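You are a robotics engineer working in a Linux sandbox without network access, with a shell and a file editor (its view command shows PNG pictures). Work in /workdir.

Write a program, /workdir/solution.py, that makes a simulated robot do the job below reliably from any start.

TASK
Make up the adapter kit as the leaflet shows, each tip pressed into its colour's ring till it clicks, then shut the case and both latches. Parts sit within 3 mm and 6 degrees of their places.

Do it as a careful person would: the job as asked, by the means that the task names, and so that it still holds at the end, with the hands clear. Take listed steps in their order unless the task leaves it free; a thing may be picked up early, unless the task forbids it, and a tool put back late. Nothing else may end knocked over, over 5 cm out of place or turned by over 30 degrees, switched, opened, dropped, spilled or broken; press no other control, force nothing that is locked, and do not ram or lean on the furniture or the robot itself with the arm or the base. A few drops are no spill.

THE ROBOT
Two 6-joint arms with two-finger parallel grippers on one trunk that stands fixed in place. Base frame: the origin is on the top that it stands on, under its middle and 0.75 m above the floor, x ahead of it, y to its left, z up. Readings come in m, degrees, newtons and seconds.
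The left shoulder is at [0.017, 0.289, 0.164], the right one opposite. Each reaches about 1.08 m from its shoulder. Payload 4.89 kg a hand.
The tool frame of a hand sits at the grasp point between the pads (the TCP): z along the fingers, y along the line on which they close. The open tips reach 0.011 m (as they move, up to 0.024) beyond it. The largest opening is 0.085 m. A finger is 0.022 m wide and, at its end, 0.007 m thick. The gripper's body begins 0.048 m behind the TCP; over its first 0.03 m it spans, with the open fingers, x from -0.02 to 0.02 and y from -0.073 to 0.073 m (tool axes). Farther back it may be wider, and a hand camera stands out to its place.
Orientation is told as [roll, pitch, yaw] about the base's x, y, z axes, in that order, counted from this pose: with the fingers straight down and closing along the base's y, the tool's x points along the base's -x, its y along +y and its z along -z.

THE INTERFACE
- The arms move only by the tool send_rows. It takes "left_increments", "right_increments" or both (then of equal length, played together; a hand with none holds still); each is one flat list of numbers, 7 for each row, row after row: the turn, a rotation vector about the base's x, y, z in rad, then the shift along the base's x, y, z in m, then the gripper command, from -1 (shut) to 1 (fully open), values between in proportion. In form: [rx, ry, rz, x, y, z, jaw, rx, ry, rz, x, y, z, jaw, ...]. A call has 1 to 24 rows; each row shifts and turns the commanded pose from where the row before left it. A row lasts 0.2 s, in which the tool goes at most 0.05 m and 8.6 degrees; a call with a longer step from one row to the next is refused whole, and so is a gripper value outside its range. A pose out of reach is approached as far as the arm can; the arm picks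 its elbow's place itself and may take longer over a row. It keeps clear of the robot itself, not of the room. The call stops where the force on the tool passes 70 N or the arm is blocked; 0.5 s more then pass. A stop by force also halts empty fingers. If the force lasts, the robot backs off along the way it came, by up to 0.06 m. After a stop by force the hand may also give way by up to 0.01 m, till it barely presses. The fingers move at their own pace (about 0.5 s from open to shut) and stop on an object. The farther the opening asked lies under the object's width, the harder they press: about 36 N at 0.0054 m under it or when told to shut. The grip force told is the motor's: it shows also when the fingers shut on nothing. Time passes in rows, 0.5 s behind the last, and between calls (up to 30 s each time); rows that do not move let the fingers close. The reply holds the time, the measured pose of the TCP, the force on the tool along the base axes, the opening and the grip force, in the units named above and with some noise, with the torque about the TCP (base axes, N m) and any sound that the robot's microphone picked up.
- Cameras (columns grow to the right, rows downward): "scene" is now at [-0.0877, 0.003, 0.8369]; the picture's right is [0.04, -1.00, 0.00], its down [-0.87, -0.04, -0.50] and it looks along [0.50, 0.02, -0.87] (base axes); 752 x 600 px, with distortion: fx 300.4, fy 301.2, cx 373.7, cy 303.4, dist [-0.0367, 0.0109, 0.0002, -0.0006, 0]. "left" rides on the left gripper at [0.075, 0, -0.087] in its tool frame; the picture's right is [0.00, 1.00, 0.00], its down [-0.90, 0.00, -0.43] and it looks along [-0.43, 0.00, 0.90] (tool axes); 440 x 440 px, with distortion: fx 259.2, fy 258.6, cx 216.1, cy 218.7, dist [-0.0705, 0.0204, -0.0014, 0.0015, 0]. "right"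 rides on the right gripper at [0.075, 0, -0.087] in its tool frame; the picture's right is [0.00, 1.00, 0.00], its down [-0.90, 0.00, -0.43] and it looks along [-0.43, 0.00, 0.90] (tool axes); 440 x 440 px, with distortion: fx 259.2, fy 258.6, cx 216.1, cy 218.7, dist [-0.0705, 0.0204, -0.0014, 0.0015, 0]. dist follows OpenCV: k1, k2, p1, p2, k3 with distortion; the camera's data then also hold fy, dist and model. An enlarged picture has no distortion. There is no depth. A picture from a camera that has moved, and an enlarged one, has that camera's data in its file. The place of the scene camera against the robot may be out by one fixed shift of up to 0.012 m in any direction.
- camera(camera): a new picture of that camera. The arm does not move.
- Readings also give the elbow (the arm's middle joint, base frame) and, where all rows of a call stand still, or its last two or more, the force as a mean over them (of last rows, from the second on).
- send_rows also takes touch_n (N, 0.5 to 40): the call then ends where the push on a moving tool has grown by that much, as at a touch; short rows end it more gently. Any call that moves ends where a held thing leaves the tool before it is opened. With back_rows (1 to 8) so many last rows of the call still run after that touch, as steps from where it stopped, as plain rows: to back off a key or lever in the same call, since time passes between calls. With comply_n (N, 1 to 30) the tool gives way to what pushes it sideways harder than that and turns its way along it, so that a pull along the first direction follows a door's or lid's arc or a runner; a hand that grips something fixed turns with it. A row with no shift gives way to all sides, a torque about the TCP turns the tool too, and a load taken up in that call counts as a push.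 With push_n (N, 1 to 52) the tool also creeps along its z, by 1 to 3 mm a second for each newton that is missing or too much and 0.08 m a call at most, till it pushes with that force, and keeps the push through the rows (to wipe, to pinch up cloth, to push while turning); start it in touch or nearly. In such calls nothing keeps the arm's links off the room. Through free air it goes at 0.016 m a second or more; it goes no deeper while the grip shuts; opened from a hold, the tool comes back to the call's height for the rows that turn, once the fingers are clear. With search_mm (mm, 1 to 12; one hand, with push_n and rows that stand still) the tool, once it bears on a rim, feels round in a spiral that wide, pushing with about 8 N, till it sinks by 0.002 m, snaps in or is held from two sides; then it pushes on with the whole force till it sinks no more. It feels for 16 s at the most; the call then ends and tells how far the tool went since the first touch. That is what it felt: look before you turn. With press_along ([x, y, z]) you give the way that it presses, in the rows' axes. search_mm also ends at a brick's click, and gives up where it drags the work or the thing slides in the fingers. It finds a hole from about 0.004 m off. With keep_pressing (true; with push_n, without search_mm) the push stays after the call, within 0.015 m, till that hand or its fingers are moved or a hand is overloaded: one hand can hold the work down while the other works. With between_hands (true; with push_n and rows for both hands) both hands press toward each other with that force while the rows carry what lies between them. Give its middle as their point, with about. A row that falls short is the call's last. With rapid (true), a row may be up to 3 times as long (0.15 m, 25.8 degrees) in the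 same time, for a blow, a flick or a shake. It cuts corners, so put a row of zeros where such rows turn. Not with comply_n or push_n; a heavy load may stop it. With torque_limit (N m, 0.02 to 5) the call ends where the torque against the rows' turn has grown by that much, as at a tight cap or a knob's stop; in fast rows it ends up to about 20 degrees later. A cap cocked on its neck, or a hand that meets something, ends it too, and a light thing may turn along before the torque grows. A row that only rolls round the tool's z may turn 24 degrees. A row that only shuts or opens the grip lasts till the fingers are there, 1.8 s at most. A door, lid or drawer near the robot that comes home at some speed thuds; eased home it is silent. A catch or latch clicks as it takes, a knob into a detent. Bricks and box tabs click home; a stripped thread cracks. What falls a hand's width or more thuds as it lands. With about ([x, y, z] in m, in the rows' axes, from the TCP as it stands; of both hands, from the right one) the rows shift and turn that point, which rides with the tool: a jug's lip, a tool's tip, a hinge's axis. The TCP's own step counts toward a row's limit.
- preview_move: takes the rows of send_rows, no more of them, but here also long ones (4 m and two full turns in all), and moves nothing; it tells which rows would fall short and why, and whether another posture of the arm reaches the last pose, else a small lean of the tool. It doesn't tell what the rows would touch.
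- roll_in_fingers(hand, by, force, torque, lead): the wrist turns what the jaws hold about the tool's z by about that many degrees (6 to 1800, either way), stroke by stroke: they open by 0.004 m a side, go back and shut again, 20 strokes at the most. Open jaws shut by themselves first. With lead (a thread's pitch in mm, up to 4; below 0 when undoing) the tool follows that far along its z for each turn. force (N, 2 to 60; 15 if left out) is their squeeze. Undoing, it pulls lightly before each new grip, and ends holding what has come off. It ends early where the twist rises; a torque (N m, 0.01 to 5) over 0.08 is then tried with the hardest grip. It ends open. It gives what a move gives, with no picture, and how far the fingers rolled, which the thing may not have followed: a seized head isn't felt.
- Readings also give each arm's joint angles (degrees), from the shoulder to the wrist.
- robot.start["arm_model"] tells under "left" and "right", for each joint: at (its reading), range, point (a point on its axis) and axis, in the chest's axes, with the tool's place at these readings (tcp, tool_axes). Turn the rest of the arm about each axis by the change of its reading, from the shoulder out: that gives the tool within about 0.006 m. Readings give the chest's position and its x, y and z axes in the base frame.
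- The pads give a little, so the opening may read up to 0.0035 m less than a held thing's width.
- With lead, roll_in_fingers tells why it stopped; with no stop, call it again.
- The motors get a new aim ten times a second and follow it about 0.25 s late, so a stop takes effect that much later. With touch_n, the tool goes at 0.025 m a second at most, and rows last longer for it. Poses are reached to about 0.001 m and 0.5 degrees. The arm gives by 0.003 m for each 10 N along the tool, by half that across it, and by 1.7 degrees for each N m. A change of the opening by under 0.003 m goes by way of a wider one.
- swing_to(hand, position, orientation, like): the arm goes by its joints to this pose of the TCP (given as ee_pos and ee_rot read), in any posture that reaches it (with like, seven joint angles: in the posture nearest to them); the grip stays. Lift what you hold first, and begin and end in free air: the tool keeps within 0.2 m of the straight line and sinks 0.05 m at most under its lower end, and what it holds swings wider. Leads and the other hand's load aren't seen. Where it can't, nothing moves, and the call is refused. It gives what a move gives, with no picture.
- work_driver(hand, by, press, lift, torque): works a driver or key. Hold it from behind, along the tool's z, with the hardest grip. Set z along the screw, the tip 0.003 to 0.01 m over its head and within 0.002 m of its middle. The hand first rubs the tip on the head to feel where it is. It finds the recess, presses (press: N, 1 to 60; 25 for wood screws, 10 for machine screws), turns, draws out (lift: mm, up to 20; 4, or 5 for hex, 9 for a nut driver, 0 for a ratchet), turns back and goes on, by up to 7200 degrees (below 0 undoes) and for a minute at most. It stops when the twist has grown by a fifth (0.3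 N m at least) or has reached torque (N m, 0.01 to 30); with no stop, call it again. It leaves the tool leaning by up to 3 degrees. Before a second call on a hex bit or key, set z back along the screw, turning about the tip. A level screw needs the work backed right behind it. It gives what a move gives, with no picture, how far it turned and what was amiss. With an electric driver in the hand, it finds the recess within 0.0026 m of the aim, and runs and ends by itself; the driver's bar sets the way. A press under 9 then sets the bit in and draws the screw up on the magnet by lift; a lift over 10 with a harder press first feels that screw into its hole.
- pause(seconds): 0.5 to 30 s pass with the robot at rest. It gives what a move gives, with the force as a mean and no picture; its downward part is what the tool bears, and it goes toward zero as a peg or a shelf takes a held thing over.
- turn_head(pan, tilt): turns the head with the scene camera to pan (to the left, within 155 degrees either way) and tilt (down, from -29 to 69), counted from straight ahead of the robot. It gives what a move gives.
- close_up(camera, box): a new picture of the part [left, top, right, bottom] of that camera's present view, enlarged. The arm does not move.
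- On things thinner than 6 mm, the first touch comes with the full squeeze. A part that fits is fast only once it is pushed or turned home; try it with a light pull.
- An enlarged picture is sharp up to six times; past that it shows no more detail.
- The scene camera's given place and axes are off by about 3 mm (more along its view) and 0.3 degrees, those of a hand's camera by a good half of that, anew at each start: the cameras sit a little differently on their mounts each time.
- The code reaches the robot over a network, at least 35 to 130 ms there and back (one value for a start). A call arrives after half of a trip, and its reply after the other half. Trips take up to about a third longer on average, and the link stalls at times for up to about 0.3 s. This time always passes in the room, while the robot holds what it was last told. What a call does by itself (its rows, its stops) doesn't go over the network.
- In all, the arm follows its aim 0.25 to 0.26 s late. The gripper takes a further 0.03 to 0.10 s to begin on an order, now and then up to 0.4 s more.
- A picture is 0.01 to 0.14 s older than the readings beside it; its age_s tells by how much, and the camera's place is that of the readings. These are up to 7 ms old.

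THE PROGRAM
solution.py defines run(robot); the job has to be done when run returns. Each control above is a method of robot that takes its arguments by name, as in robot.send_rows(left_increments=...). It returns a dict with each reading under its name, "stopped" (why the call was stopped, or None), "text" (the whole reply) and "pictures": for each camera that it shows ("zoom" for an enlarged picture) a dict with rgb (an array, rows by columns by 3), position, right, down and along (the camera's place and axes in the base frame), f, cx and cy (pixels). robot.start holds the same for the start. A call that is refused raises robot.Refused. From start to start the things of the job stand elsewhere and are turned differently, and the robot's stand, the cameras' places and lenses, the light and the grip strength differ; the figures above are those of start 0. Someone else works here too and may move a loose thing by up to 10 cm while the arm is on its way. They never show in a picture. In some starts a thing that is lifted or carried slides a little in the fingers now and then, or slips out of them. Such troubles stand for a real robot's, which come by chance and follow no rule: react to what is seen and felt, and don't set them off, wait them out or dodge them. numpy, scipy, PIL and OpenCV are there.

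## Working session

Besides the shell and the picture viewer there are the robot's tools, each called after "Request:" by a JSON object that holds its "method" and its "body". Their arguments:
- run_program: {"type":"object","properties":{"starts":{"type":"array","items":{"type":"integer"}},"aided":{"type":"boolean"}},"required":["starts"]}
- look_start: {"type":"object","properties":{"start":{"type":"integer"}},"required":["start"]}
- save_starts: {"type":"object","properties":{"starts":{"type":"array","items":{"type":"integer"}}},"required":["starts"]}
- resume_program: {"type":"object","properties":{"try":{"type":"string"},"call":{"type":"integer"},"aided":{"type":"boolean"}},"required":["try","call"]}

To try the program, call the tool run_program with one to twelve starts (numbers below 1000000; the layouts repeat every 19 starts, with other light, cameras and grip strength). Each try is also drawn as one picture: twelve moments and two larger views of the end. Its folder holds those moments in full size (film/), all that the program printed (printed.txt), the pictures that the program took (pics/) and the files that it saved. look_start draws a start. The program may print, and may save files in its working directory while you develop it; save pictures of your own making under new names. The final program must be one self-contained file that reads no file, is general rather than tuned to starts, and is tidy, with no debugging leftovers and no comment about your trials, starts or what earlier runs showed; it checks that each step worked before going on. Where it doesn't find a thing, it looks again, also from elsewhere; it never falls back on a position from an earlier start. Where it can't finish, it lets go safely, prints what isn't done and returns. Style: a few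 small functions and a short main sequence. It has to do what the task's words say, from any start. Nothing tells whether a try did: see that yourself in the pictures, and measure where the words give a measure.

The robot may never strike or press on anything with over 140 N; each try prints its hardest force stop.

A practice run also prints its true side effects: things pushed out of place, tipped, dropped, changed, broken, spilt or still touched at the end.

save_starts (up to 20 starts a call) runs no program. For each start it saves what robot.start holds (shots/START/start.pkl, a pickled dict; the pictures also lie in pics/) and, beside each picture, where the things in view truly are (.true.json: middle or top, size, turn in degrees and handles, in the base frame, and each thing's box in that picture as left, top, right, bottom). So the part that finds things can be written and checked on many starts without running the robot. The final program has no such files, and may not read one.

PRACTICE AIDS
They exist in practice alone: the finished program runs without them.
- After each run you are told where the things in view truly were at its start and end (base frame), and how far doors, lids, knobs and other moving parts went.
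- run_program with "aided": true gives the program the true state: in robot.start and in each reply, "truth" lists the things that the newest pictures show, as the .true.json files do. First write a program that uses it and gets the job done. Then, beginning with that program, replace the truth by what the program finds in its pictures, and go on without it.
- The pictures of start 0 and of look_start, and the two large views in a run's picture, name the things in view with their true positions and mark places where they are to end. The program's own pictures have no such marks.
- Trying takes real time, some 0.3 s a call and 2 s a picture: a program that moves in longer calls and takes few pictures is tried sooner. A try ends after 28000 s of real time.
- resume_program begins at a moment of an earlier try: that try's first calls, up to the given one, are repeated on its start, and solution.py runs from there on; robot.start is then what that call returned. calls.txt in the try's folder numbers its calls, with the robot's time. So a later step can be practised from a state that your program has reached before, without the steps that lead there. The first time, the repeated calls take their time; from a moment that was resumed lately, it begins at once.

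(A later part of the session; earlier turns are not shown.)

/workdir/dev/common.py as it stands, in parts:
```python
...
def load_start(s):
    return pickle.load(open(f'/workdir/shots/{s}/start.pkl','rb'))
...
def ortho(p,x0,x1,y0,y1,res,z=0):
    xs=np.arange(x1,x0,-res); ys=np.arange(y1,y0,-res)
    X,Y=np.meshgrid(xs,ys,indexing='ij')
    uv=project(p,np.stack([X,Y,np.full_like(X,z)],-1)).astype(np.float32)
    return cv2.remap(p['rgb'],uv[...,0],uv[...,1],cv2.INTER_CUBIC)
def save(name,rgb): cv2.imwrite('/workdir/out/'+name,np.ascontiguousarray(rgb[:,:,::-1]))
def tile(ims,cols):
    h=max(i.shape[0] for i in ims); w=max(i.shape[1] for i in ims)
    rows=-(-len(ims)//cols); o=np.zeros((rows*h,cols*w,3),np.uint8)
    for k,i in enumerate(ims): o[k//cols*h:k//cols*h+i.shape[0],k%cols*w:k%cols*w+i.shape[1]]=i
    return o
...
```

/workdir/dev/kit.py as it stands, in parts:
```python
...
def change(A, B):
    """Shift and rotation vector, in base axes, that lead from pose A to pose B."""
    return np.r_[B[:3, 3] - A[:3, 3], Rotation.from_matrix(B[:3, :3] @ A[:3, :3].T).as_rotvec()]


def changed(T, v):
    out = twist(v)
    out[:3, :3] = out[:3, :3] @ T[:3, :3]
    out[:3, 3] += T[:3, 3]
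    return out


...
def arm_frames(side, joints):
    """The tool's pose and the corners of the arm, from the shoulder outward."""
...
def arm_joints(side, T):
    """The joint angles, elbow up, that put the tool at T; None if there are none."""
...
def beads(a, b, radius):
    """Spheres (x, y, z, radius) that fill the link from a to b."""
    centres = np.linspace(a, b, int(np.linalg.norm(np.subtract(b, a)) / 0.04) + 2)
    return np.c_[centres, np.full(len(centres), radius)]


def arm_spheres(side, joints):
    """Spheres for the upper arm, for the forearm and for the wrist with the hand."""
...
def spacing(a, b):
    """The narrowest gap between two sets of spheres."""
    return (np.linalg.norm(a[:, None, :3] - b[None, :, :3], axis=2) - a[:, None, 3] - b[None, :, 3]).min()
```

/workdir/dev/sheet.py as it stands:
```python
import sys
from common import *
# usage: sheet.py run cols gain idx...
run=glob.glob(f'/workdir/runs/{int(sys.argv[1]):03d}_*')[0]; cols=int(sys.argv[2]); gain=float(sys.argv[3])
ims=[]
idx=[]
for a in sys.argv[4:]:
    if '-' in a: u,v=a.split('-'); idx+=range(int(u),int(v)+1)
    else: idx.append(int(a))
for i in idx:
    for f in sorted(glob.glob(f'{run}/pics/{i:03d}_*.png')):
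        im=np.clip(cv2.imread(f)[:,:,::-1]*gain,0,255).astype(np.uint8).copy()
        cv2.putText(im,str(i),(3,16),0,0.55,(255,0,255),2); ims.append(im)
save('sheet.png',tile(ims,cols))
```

```bash
cd /workdir/dev; cat > /tmp/sc.py <<'EOF'
import sys; sys.path.insert(0,'/workdir/dev')
from kit import *
import pickle,glob,re
D=pickle.load(open(glob.glob('/workdir/runs/014*/**/selfcol.pkl',recursive=True)[0],'rb'))
from collections import Counter
print(Counter(re.sub(r'[\d.]+ ?(m|degrees)','N',t)[:140] for _,_,t in D).most_common(12))
print(D[0][2]); print(D[3][2])
rows=[]
for A,B,t in D:
    if re.search(r'row [123]\b',t): continue
    m=re.search(r"row 4: ([^;]*); short by ([\d.]+) m",t)
    if not m: continue
    short=float(m.group(2)); d=change(A,B); L=np.linalg.norm(d[:3])
    T=changed(A,d*(1-short/L)); q=arm_joints('right',T)
    if q is None: print('noik',m.group(1)); continue
    up,fo,ha=arm_spheres('right',q)
    pole=beads([0,0,0],[0,0,0.8],0.03)
    rows.append((m.group(1),spacing(ha,up),spacing(ha[8:],fo),spacing(np.vstack([ha,fo,up]),pole),T[:3,3],q))
for r in sorted(rows,key=lambda r:(r[0],r[1])): print(r[0][-16:],np.round(r[1:4],3),r[4].round(2),r[5].round(0))
EOF
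python3 /tmp/sc.py | cut -c1-200 | awk 'NR<18 || NR%3==0'
```

```text
[("right hand would fall short: row 4 (row 4: the arm would meet the robot's body; short by N and N; no clear posture reaches the last pose fro", 180), ("right hand would fall short: row 4 (row 4: the
right hand would fall short: row 4 (row 4: the arm would meet the robot's body; short by 0.215 m and 0.0 degrees; no clear posture reaches the last pose from here)
right hand would fall short: row 4 (row 4: the arm would meet the robot's body; short by 0.097 m and 0.0 degrees; no clear posture reaches the last pose from here)
noik joint 6 at its end (1 is at the shoulder)
noik the arm can't take that pose from this posture
noik joint 6 at its end (1 is at the shoulder)
noik joint 6 at its end (1 is at the shoulder)
noik the arm can't take that pose from this posture
noik the arm can't take that pose from this posture
noik the arm can't take that pose from this posture
noik the arm can't take that pose from this posture
noik the arm would meet the robot's body
noik the arm can't take that pose from this posture
noik joint 6 at its end (1 is at the shoulder)
noik the arm can't take that pose from this posture
noik the arm can't take that pose from this posture
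noik the arm can't take that pose from this posture
noik the arm can't take that pose from this posture
noik the arm can't take that pose from this posture
noik the arm can't take that pose from this posture
noik the arm can't take that pose from this posture
noik the arm can't take that pose from this posture
noik the arm can't take that pose from this posture
noik the arm can't take that pose from this posture
rom this posture [ 0.07   0.081 -0.071] [ 0.2 -0.4  0.3] [-61. -65. 125.  59.  90.  64.]
et the other arm [0.288 0.071 0.041] [0.25 0.17 0.2 ] [  70.   18.  100.  129.  118. -114.]
et the other arm [0.289 0.081 0.129] [0.18 0.2  0.3 ] [61. 16. 79. 93. 75. 83.]
et the other arm [0.289 0.081 0.069] [0.27 0.19 0.1 ] [ 63.  33.  83. 104. 100. 140.]
et the other arm [0.289 0.081 0.03 ] [0.15 0.05 0.3 ] [ 66.   5.  89.  80.  96. 158.]
et the other arm [0.289 0.081 0.037] [0.16 0.1  0.04] [63. 41. 81. 77. 87.  3.]
et the other arm [0.289 0.081 0.034] [0.08 0.08 0.3 ] [66. 12. 81. 66. 78. 22.]
et the other arm [0.289 0.081 0.069] [0.28 0.21 0.04] [ 59.  34.  93. 127.  90. 125.]
et the other arm [0.289 0.054 0.021] [0.31 0.2  0.04] [ 65.  45.  73.  98. 113. -47.]
the robot's body [0.    0.078 0.188] [ 0.13 -0.32  0.04] [ 20. -25. 156. 104. 105. -28.]
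the robot's body [ 0.005  0.081 -0.052] [ 0.2  -0.25  0.3 ] [ -63.  -59.  126.   25.   73. -162.]
the robot's body [0.009 0.08  0.19 ] [ 0.15 -0.31  0.2 ] [ 22. -61. 142.  83. 105. -98.]
the robot's body [0.01  0.081 0.154] [ 0.21 -0.27  0.04] [-18. -25. 156. 103.  76.  25.]
the robot's body [0.013 0.081 0.199] [ 0.21 -0.36  0.04] [-37.  -8. 149.  96.  89.   1.]
the robot's body [0.014 0.081 0.181] [ 0.19 -0.28  0.1 ] [-10. -32. 147.  86.  84.  10.]
the robot's body [0.014 0.081 0.159] [ 0.21 -0.34  0.04] [-19. -18. 151. 104.  93.  -4.]
the robot's body [0.015 0.081 0.203] [ 0.21 -0.37  0.04] [-39.  -8. 149.  96.  90.  -0.]
the robot's body [0.017 0.081 0.183] [ 0.18 -0.25  0.1 ] [  9. -37. 149.  96.  87.  10.]
the robot's body [0.017 0.08  0.148] [ 0.22 -0.39  0.04] [-20. -34. 159. 114. 101. -45.]
the robot's body [0.018 0.058 0.174] [ 0.17 -0.41  0.2 ] [-13. -30. 134.  66. 115. -27.]
the robot's body [0.02  0.079 0.156] [ 0.17 -0.4   0.1 ] [-19. -19. 145.  84. 108. -19.]
the robot's body [0.022 0.079 0.184] [ 0.16 -0.38  0.04] [ -8.  -9. 150.  99. 108. -19.]
the robot's body [0.023 0.081 0.184] [ 0.19 -0.28  0.2 ] [  4. -56. 140.  84.  90.  81.]
the robot's body [0.023 0.081 0.187] [ 0.23 -0.23  0.1 ] [ -3. -47. 154. 106.  75. -98.]
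the robot's body [0.023 0.081 0.108] [ 0.27 -0.48  0.1 ] [ -76.  -32.  148.   89.   77. -156.]
the robot's body [0.024 0.078 0.139] [ 0.3  -0.3   0.04] [ -47.  -20.  159.  104.   60. -144.]
the robot's body [0.025 0.081 0.002] [ 0.26 -0.45  0.1 ] [-51. -50. 154. 104.  90. -59.]
the robot's body [ 0.025  0.076 -0.067] [ 0.38 -0.38  0.2 ] [-60. -71. 154.  97.  47. -71.]
the robot's body [ 0.026  0.081 -0.048] [ 0.24 -0.47  0.2 ] [-61. -57. 140.  83.  90.  47.]
the robot's body [0.026 0.072 0.184] [ 0.15 -0.35  0.04] [ 12.  -9. 151. 100. 110. -22.]
the robot's body [0.027 0.08  0.176] [ 0.21 -0.23  0.04] [ -12.  -29.  158.  107.   69. -139.]
the robot's body [0.028 0.081 0.009] [ 0.3 -0.5  0.1] [-51. -46. 159. 128.  88.  -6.]
the robot's body [0.029 0.08  0.175] [ 0.22 -0.22  0.04] [-12. -28. 159. 109.  68.  44.]
the robot's body [0.03  0.081 0.133] [ 0.25 -0.44  0.2 ] [-65. -26. 131.  61.  83.   7.]
the robot's body [0.03  0.081 0.184] [ 0.15 -0.25  0.2 ] [  6. -48. 137.  74.  85.  20.]
the robot's body [0.033 0.081 0.091] [ 0.29 -0.46  0.04] [-44. -28. 159. 131.  90. -11.]
the robot's body [0.037 0.079 0.127] [ 0.28 -0.27  0.04] [-26. -27. 159. 114.  65.  52.]
the robot's body [0.038 0.079 0.056] [ 0.11 -0.06  0.04] [ 40.  -4. 160. 168.  62. -66.]
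the robot's body [ 0.04   0.081 -0.038] [ 0.24 -0.48  0.2 ] [-63. -56. 140.  84.  90. -39.]
the robot's body [0.04  0.062 0.198] [ 0.43 -0.45  0.04] [-12.  30. 160. 231. 110.  21.]
the robot's body [0.041 0.081 0.111] [ 0.26 -0.39  0.04] [ -53.  -25.  155.  101.   80. -162.]
the robot's body [0.041 0.078 0.166] [ 0.22 -0.11  0.04] [ 16.  -9. 159. 154.  60. -82.]
the robot's body [0.042 0.081 0.103] [ 0.29 -0.42  0.04] [-34. -29. 159. 130.  90. -79.]
the robot's body [0.042 0.081 0.169] [ 0.35 -0.42  0.04] [-21. -13. 159. 160.  98.  30.]
the robot's body [0.042 0.049 0.177] [ 0.23 -0.43  0.04] [-10. -21. 159. 128. 118. -69.]
the robot's body [0.043 0.081 0.092] [ 0.28 -0.5   0.04] [-54. -29. 159. 131.  90. -47.]
the robot's body [0.043 0.078 0.185] [ 0.24 -0.34  0.04] [  1. -28. 159. 127. 104. -73.]
the robot's body [0.043 0.079 0.15 ] [ 0.37 -0.4   0.04] [-51. -19. 159. 131.  61.  72.]
the robot's body [0.044 0.077 0.18 ] [ 0.17 -0.26  0.04] [ 32. -28. 159. 126. 104. -71.]
the robot's body [0.044 0.081 0.184] [ 0.17 -0.21  0.04] [ 28. -28. 159. 131.  90. -88.]
the robot's body [0.044 0.077 0.182] [ 0.3  -0.12  0.04] [ 27.   9. 159. 197.  84. -10.]
the robot's body [0.044 0.076 0.278] [ 0.43 -0.42  0.04] [-55.  -2. 159. 147.  46.  76.]
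the robot's body [0.045 0.081 0.052] [ 0.26 -0.47  0.1 ] [ -41.  -53.  159.  118.   99. -143.]
the robot's body [0.045 0.077 0.102] [ 0.2  -0.05  0.04] [ 40.   8. 159. 193.  76. -25.]
the robot's body [0.046 0.053 0.151] [ 0.14 -0.32  0.04] [ 37.  -8. 150. 105. 116. -30.]
the robot's body [ 0.057  0.08  -0.052] [ 0.27 -0.32  0.3 ] [-61. -58. 125.  47.  67.  48.]
the robot's body [ 0.074  0.081 -0.07 ] [ 0.2 -0.4  0.3] [ -60.  -65.  125.   59.   90. -145.]
the robot's body [ 0.083  0.081 -0.048] [ 0.23 -0.45  0.3 ] [-62. -58. 125.  67.  90. -64.]
the robot's body [0.094 0.079 0.027] [ 0.09 -0.01  0.04] [ 47.   3. 151. 160.  61. -76.]
the robot's body [ 0.153  0.075 -0.021] [ 0.04 -0.09  0.04] [ 80.   0. 140. 134. 103. -62.]
the robot's body [ 0.192  0.079 -0.025] [ 0.01 -0.04  0.2 ] [ 59. -13. 124.  94.  65.  55.]
the robot's body [ 0.196  0.076 -0.038] [0.15 0.08 0.04] [ 75.  21. 131. 174. 111.  43.]
the robot's body [ 0.219  0.07  -0.039] [0.21 0.14 0.04] [ 73.  33. 126. 195. 120.  35.]
the robot's body [ 0.235  0.081 -0.032] [0.08 0.08 0.04] [ 72.  16. 122. 138.  90. -60.]
the robot's body [ 0.243  0.081 -0.045] [0.05 0.07 0.1 ] [ 75.   8. 120. 128.  90. -56.]
the robot's body [ 0.259  0.081 -0.027] [0.06 0.05 0.2 ] [ 74.  -2. 114. 112.  90.  63.]
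the robot's body [ 0.269  0.081 -0.02 ] [0.04 0.15 0.04] [ 79.  23. 111. 134.  90. -48.]
the robot's body [ 0.281  0.081 -0.057] [0.02 0.02 0.3 ] [ 78.  -9. 105.  96.  90. 123.]
```

```bash
cd /workdir/dev
python3 -c "
from common import *
ims=[]
for s in [0,3,4,7,9,14]:
    p=load_start(s)['pictures']['scene']
    p={k:(np.array(v) if k in ('position','right','down','along','dist') else v) for k,v in p.items()}
    im=ortho(p,0.05,0.65,-0.55,0.6,0.0016).copy(); cv2.putText(im,str(s),(5,20),0,0.7,(255,0,255),2); ims.append(im)
save('o.png',tile(ims,2))
"; grep -A28 -m1 "" /tmp/all.txt | head -40; python3 -c "
import json;print(json.dumps(json.load(open('/workdir/shots/0/pics/000_scene.true.json'))['things'][:30])[:5000])"
```

```text
==  0 [0.6415, 0.088, 0.2571] [0.0, 0.0, 0.0] [0.6221, -0.5061, 0.2846] [0.0, 0.0, 0.0] [2.4, 60.2] [-0.0877  0.003   0.8369] 300.4
   kit case               [0.31, 0.126, 0.011] -92.0 0 [0.0, 0.022]  
   white power brick      [0.346, 0.375, 0.019] -89.0 0 [0.004, 0.034]  
   tied white lead        [0.277, 0.371, 0.016] -92.0 0 [0.004, 0.028]  
   slant pin mains head   [0.161, 0.124, 0.019] 11.0 0 [0.0, 0.037]  
   flat pin mains head    [0.198, -0.065, 0.025] -91.0 30 [0.0, 0.05]  
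   three pin mains head   [0.351, -0.313, 0.037] 65.0 0 [0.016, 0.058]  
   white barrel tip       [0.381, -0.402, 0.006] 62.0 90 [0.0, 0.012]  
   yellow barrel tip      [0.154, 0.025, 0.017] -30.0 0 [0.0, 0.033]  
   red barrel tip         [0.398, -0.195, 0.017] -25.0 0 [0.0, 0.033]  
   pink barrel tip        [0.158, -0.177, 0.017] -16.0 0 [0.0, 0.033]  
   purple barrel tip      [0.26, -0.2, 0.023] -90.0 0 [0.006, 0.039]  
   blue barrel tip        [0.398, -0.074, 0.017] -140.0 0 [0.0, 0.033]  
   teal barrel tip        [0.306, -0.325, 0.017] 171.0 0 [0.0, 0.033]  
   green barrel tip       [0.409, -0.333, 0.017] -110.0 0 [0.0, 0.033]  
   black barrel tip       [0.149, 0.056, 0.006] 99.0 90 [-0.001, 0.013]  
   kit case lid           [0.476, 0.121, 0.109] None None None [0.414, 0.123, 0.022] 108.0
==  1 [0.5531, 0.0925, 0.274] [0.0, 0.0, 0.0] [0.4597, -0.3221, 0.2489] [0.0, 0.0, 0.0] [1.8, 54.7] [-0.0807  0.0025  0.8442] 296.8
   kit case               [0.307, 0.122, 0.011] -87.0 0 [0.0, 0.022]  
   white power brick      [0.349, 0.355, 0.019] -102.0 0 [0.004, 0.034]  
   tied white lead        [0.277, 0.371, 0.016] -92.0 0 [0.004, 0.028]  
   slant pin mains head   [0.405, -0.146, 0.025] 90.0 33 [0.0, 0.05]  
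   round pin mains head   [0.314, -0.099, 0.041] -30.0 0 [0.016, 0.065]  
   flat pin mains head    [0.341, -0.364, 0.018] 118.0 0 [0.0, 0.036]  
   three pin mains head   [0.31, -0.246, 0.037] 113.0 0 [0.016, 0.058]  
   white barrel tip       [0.171, -0.074, 0.006] -68.0 90 [0.0, 0.012]  
   yellow barrel tip      [0.281, -0.331, 0.017] -90.0 0 [0.0, 0.033]  
   orange barrel tip      [0.409, -0.199, 0.017] -98.0 0 [0.0, 0.033]  
   red barrel tip         [0.401, -0.242, 0.017] -56.0 0 [0.0, 0.033]  
[{"name": "kit case", "centre": [0.31, 0.126, 0.011], "size": [0.29, 0.205, 0.022], "yaw": -92.0, "tilt": 0, "foot_top_z": [0.0, 0.022], "box": [287, 291, 390, 359]}, {"name": "white power brick", "centre": [0.346, 0.375, 0.019], "size": [0.11, 0.046, 0.03], "yaw": -89.0, "tilt": 0, "foot_top_z": [0.004, 0.034], "box": [251, 301, 281, 318]}, {"name": "tied white lead", "centre": [0.277, 0.371, 0.016], "size": [0.1, 0.034, 0.024], "yaw": -92.0, "tilt": 0, "foot_top_z": [0.004, 0.028], "box": [254, 324, 275, 338]}, {"name": "slant pin mains head", "centre": [0.161, 0.124, 0.019], "size": [0.038, 0.034, 0.037], "yaw": 11.0, "tilt": 0, "foot_top_z": [0.0, 0.037], "box": [329, 365, 344, 381]}, {"name": "flat pin mains head", "centre": [0.198, -0.065, 0.025], "size": [0.038, 0.034, 0.036], "yaw": -91.0, "tilt": 30, "foot_top_z": [0.0, 0.05], "box": [398, 354, 412, 368]}, {"name": "three pin mains head", "centre": [0.351, -0.313, 0.037], "size": [0.038, 0.034, 0.042], "yaw": 65.0, "tilt": 0, "foot_top_z": [0.016, 0.058], "box": [476, 305, 493, 323]}, {"name": "white barrel tip", "centre": [0.381, -0.402, 0.006], "size": [0.012, 0.012, 0.033], "yaw": 62.0, "tilt": 90, "foot_top_z": [0.0, 0.012], "box": [507, 305, 513, 314]}, {"name": "yellow barrel tip", "centre": [0.154, 0.025, 0.017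], "size": [0.012, 0.012, 0.033], "yaw": -30.0, "tilt": 0, "foot_top_z": [0.0, 0.033], "box": [370, 371, 374, 378]}, {"name": "red barrel tip", "centre": [0.398, -0.195, 0.017], "size": [0.012, 0.012, 0.033], "yaw": -25.0, "tilt": 0, "foot_top_z": [0.0, 0.033], "box": [441, 298, 447, 305]}, {"name": "pink barrel tip", "centre": [0.158, -0.177, 0.017], "size": [0.012, 0.012, 0.033], "yaw": -16.0, "tilt": 0, "foot_top_z": [0.0, 0.033], "box": [441, 373, 448, 380]}, {"name": "purple barrel tip", "centre": [0.26, -0.2, 0.023], "size": [0.012, 0.012, 0.033], "yaw": -90.0, "tilt": 0, "foot_top_z": [0.006, 0.039], "box": [447, 338, 453, 344]}, {"name": "blue barrel tip", "centre": [0.398, -0.074, 0.017], "size": [0.012, 0.012, 0.033], "yaw": -140.0, "tilt": 0, "foot_top_z": [0.0, 0.033], "box": [404, 297, 409, 303]}, {"name": "teal barrel tip", "centre": [0.306, -0.325, 0.017], "size": [0.012, 0.012, 0.033], "yaw": 171.0, "tilt": 0, "foot_top_z": [0.0, 0.033], "box": [487, 326, 494, 333]}, {"name": "green barrel tip", "centre": [0.409, -0.333, 0.017], "size": [0.012, 0.012, 0.033], "yaw": -110.0, "tilt": 0, "foot_top_z": [0.0, 0.033], "box": [485, 296, 491, 303]}, {"name": "black barrel tip", "centre": [0.149, 0.056, 0.006], "size": [0.012, 0.012, 0.033], "yaw": 99.0, "tilt": 90, "foot_top_z": [-0.001, 0.013], "box": [358, 371, 363, 384]}, {"name": "kit case lid", "centre": [0.476, 0.121, 0.109], "handles": [[0.496, 0.12, 0.204]], "moves": "turns", "axis": [0.03, 1.0, 0.0], "pivot": [0.414, 0.123, 0.022], "now": 108.0, "shut_open": [0.0, 108.0], "box": [289, 228, 394, 295]}]
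```

View /workdir/out/o.png

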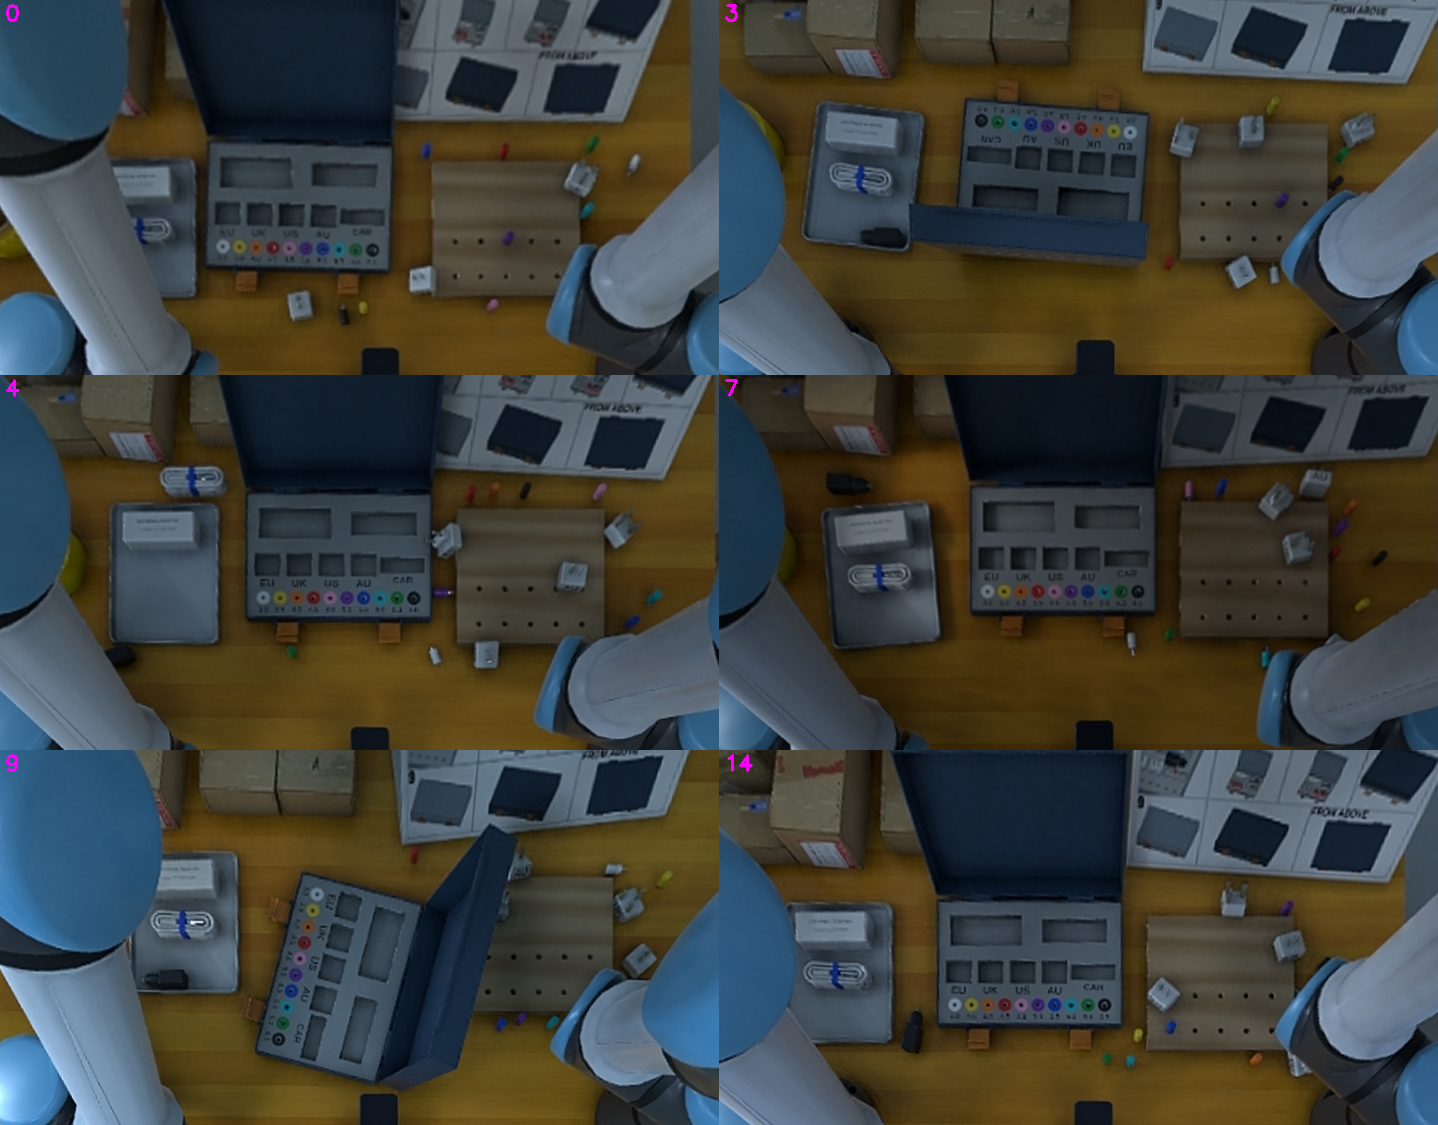

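```bash
cd /workdir/dev; python3 sheet.py 8 4 1.3 7-10 19-21 32; python3 -c "
import cv2; im=cv2.imread('/workdir/out/sheet.png'); cv2.imwrite('/workdir/out/sheet.png',cv2.resize(im,None,fx=0.75,fy=0.75,interpolation=cv2.INTER_AREA))"; ls ../runs/008*/pics/*.png | wc -l; ls ../runs/007*/pics/*.png | wc -l
```

```text
27
25
```

View /workdir/out/sheet.png

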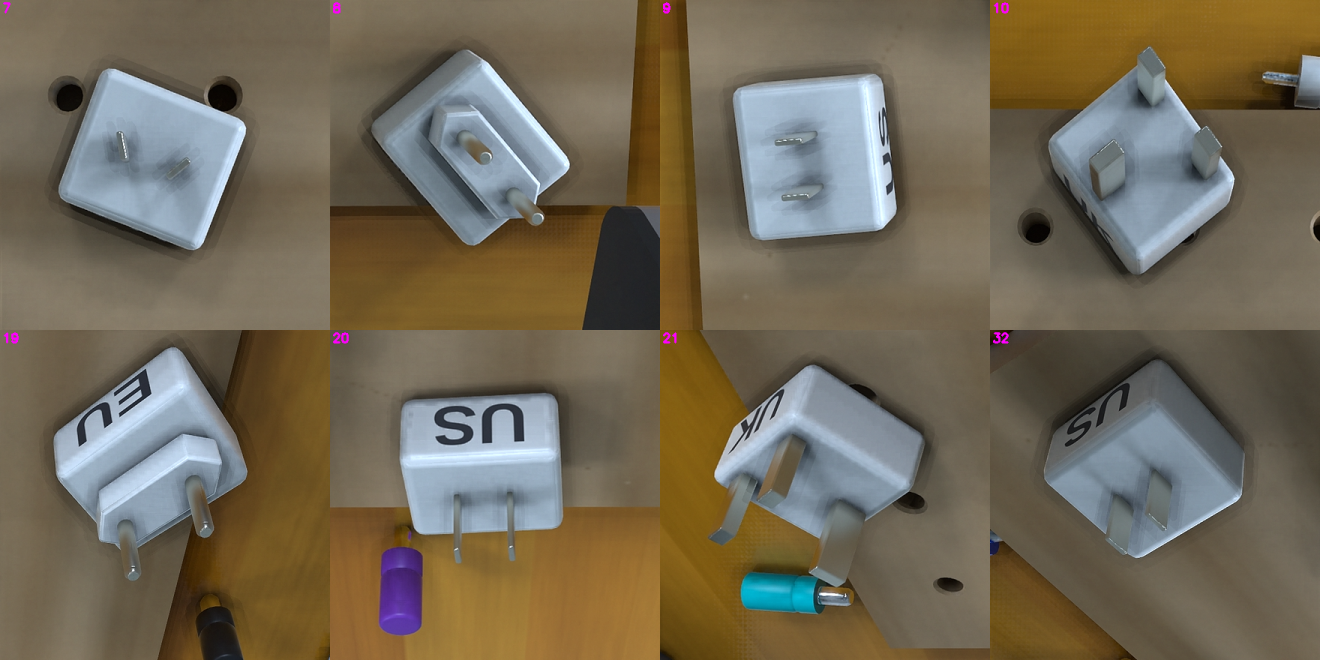

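```bash
cd /workdir/dev; cat > /tmp/park.py <<'EOF'
import sys; sys.path.insert(0,'/workdir/dev')
from kit import *
eye=np.array([-0.085,0,0.84])
g=np.array([[x,y,0.01] for x in np.arange(0.11,0.52,0.02) for y in np.arange(-0.5,0.0,0.02) if np.hypot(x-0.06,y+0.42)>0.11])
def vis(S):
    d=g-eye; L=np.linalg.norm(d,axis=1); u=d/L[:,None]
    c=S[:,:3]-eye; t=np.clip(u@c.T,0,L[:,None]); 
    dd=np.linalg.norm(c[None]-t[...,None]*u[:,None],axis=2)-S[:,3]
    return dd.min(1)>0.005
res=[]
for pan in range(-168,60,12):
  for lift in range(-60,50,15):
    for bend in range(30,150,15):
      for yaw in (90,):
        q=[pan,lift,bend,lift+bend,yaw,0]
        if q[3]<-60: continue
        T,c=arm_frames('right',q); up,fo,ha=arm_spheres('right',q); S=np.vstack([up,fo,ha])
        if T[2,3]<0.34 or spacing(ha,up)<0.06: continue
        if spacing(S,beads([0,0,0],[-0.05,0,0.9],0.06))<0.03: continue
        res.append((vis(S).mean(),q,T[:3,3].round(2),S[:,:3].min(0).round(2),S[:,:3].max(0).round(2)))
res.sort(key=lambda r:-r[0])
for r in [r for r in res if r[1][0]>-60][:25]: print(r)
print()
for r in [r for r in res if r[1][0]<=-60][:8]: print(r)
EOF
python3 /tmp/park.py; python3 -c "
from common import *
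save('o.png',tile([load_start(s)['pictures']['scene']['rgb'] for s in (2,11)],2)*2)"
```

```text
(np.float64(0.996), [24, -60, 30, -30, 90, 0], array([-0.42, -0.49,  0.47]), array([-0.52, -0.65,  0.  ]), array([ 0.06, -0.28,  0.73]))
(np.float64(0.996), [24, -60, 45, -15, 90, 0], array([-0.33, -0.45,  0.51]), array([-0.43, -0.61,  0.  ]), array([ 0.06, -0.28,  0.77]))
(np.float64(0.996), [24, -60, 60, 0, 90, 0], array([-0.24, -0.41,  0.53]), array([-0.34, -0.57,  0.  ]), array([ 0.06, -0.28,  0.78]))
(np.float64(0.996), [24, -60, 75, 15, 90, 0], array([-0.15, -0.37,  0.51]), array([-0.33, -0.57,  0.  ]), array([ 0.06, -0.28,  0.77]))
(np.float64(0.996), [24, -60, 90, 30, 90, 0], array([-0.06, -0.33,  0.47]), array([-0.33, -0.57,  0.  ]), array([ 0.06, -0.28,  0.73]))
(np.float64(0.996), [24, -60, 105, 45, 90, 0], array([ 0.01, -0.29,  0.41]), array([-0.33, -0.57,  0.  ]), array([ 0.06, -0.24,  0.67]))
(np.float64(0.996), [24, -45, 30, -15, 90, 0], array([-0.27, -0.42,  0.6 ]), array([-0.37, -0.58,  0.  ]), array([ 0.06, -0.28,  0.86]))
(np.float64(0.996), [24, -45, 45, 0, 90, 0], array([-0.18, -0.38,  0.61]), array([-0.27, -0.54,  0.  ]), array([ 0.06, -0.28,  0.87]))
(np.float64(0.996), [24, -45, 60, 15, 90, 0], array([-0.09, -0.34,  0.6 ]), array([-0.27, -0.54,  0.  ]), array([ 0.06, -0.28,  0.86]))
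(np.float64(0.996), [24, -45, 75, 30, 90, 0], array([ 0.  , -0.3 ,  0.56]), array([-0.27, -0.54,  0.  ]), array([ 0.06, -0.25,  0.82]))
(np.float64(0.996), [24, -30, 30, 0, 90, 0], array([-0.1 , -0.34,  0.68]), array([-0.19, -0.51,  0.  ]), array([ 0.06, -0.28,  0.94]))
(np.float64(0.996), [24, -30, 45, 15, 90, 0], array([-0.  , -0.3 ,  0.67]), array([-0.19, -0.51,  0.  ]), array([ 0.06, -0.25,  0.92]))
(np.float64(0.996), [24, -30, 60, 30, 90, 0], array([ 0.08, -0.26,  0.63]), array([-0.19, -0.51,  0.  ]), array([ 0.1 , -0.21,  0.88]))
(np.float64(0.996), [24, -30, 75, 45, 90, 0], array([ 0.16, -0.23,  0.57]), array([-0.19, -0.51,  0.  ]), array([ 0.18, -0.18,  0.82]))
(np.float64(0.996), [24, -30, 90, 60, 90, 0], array([ 0.21, -0.21,  0.49]), array([-0.19, -0.51,  0.  ]), array([ 0.24, -0.16,  0.74]))
(np.float64(0.996), [24, -15, 30, 15, 90, 0], array([ 0.09, -0.26,  0.71]), array([-0.1 , -0.46,  0.  ]), array([ 0.11, -0.21,  0.97]))
(np.float64(0.996), [24, -15, 45, 30, 90, 0], array([ 0.18, -0.22,  0.67]), array([-0.1 , -0.46,  0.  ]), array([ 0.2 , -0.17,  0.93]))
(np.float64(0.996), [24, -15, 60, 45, 90, 0], array([ 0.25, -0.19,  0.61]), array([-0.1 , -0.46,  0.  ]), array([ 0.27, -0.14,  0.86]))
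(np.float64(0.996), [24, -15, 75, 60, 90, 0], array([ 0.31, -0.16,  0.53]), array([-0.1 , -0.46,  0.  ]), array([ 0.33, -0.11,  0.78]))
(np.float64(0.996), [24, -15, 90, 75, 90, 0], array([ 0.34, -0.15,  0.43]), array([-0.1 , -0.46,  0.  ]), array([ 0.36, -0.1 ,  0.69]))
(np.float64(0.996), [24, 0, 30, 30, 90, 0], array([ 0.28, -0.18,  0.69]), array([-0.  , -0.42,  0.  ]), array([ 0.3 , -0.13,  0.94]))
(np.float64(0.996), [24, 0, 45, 45, 90, 0], array([ 0.35, -0.14,  0.62]), array([-0.  , -0.42,  0.  ]), array([ 0.37, -0.09,  0.88]))
(np.float64(0.996), [24, 0, 60, 60, 90, 0], array([ 0.41, -0.12,  0.54]), array([-0.  , -0.42,  0.  ]), array([ 0.43, -0.07,  0.8 ]))
(np.float64(0.996), [24, 0, 75, 75, 90, 0], array([ 0.44, -0.1 ,  0.45]), array([-0.  , -0.42,  0.  ]), array([ 0.47, -0.05,  0.7 ]))
(np.float64(0.996), [24, 0, 90, 90, 90, 0], array([ 0.45, -0.1 ,  0.35]), array([-0.  , -0.42,  0.  ]), array([ 0.48, -0.05,  0.6 ]))

(np.float64(0.996), [-168, -60, 30, -30, 90, 0], array([ 0.54, -0.45,  0.47]), array([ 0.06, -0.57,  0.  ]), array([ 0.64, -0.3 ,  0.73]))
(np.float64(0.996), [-168, -60, 45, -15, 90, 0], array([ 0.45, -0.47,  0.51]), array([ 0.06, -0.57,  0.  ]), array([ 0.55, -0.32,  0.77]))
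(np.float64(0.996), [-168, -60, 60, 0, 90, 0], array([ 0.35, -0.5 ,  0.53]), array([ 0.06, -0.57,  0.  ]), array([ 0.45, -0.34,  0.78]))
(np.float64(0.996), [-168, -60, 75, 15, 90, 0], array([ 0.25, -0.52,  0.51]), array([ 0.06, -0.57,  0.  ]), array([ 0.45, -0.34,  0.77]))
(np.float64(0.996), [-168, -60, 90, 30, 90, 0], array([ 0.16, -0.54,  0.47]), array([ 0.06, -0.59,  0.  ]), array([ 0.45, -0.34,  0.73]))
(np.float64(0.996), [-168, -60, 105, 45, 90, 0], array([ 0.08, -0.55,  0.41]), array([ 0.06, -0.61,  0.  ]), array([ 0.45, -0.34,  0.67]))
(np.float64(0.996), [-168, -45, 30, -15, 90, 0], array([ 0.38, -0.49,  0.6 ]), array([ 0.06, -0.57,  0.  ]), array([ 0.48, -0.34,  0.86]))
(np.float64(0.996), [-168, -45, 45, 0, 90, 0], array([ 0.28, -0.51,  0.61]), array([ 0.06, -0.57,  0.  ]), array([ 0.38, -0.36,  0.87]))
```

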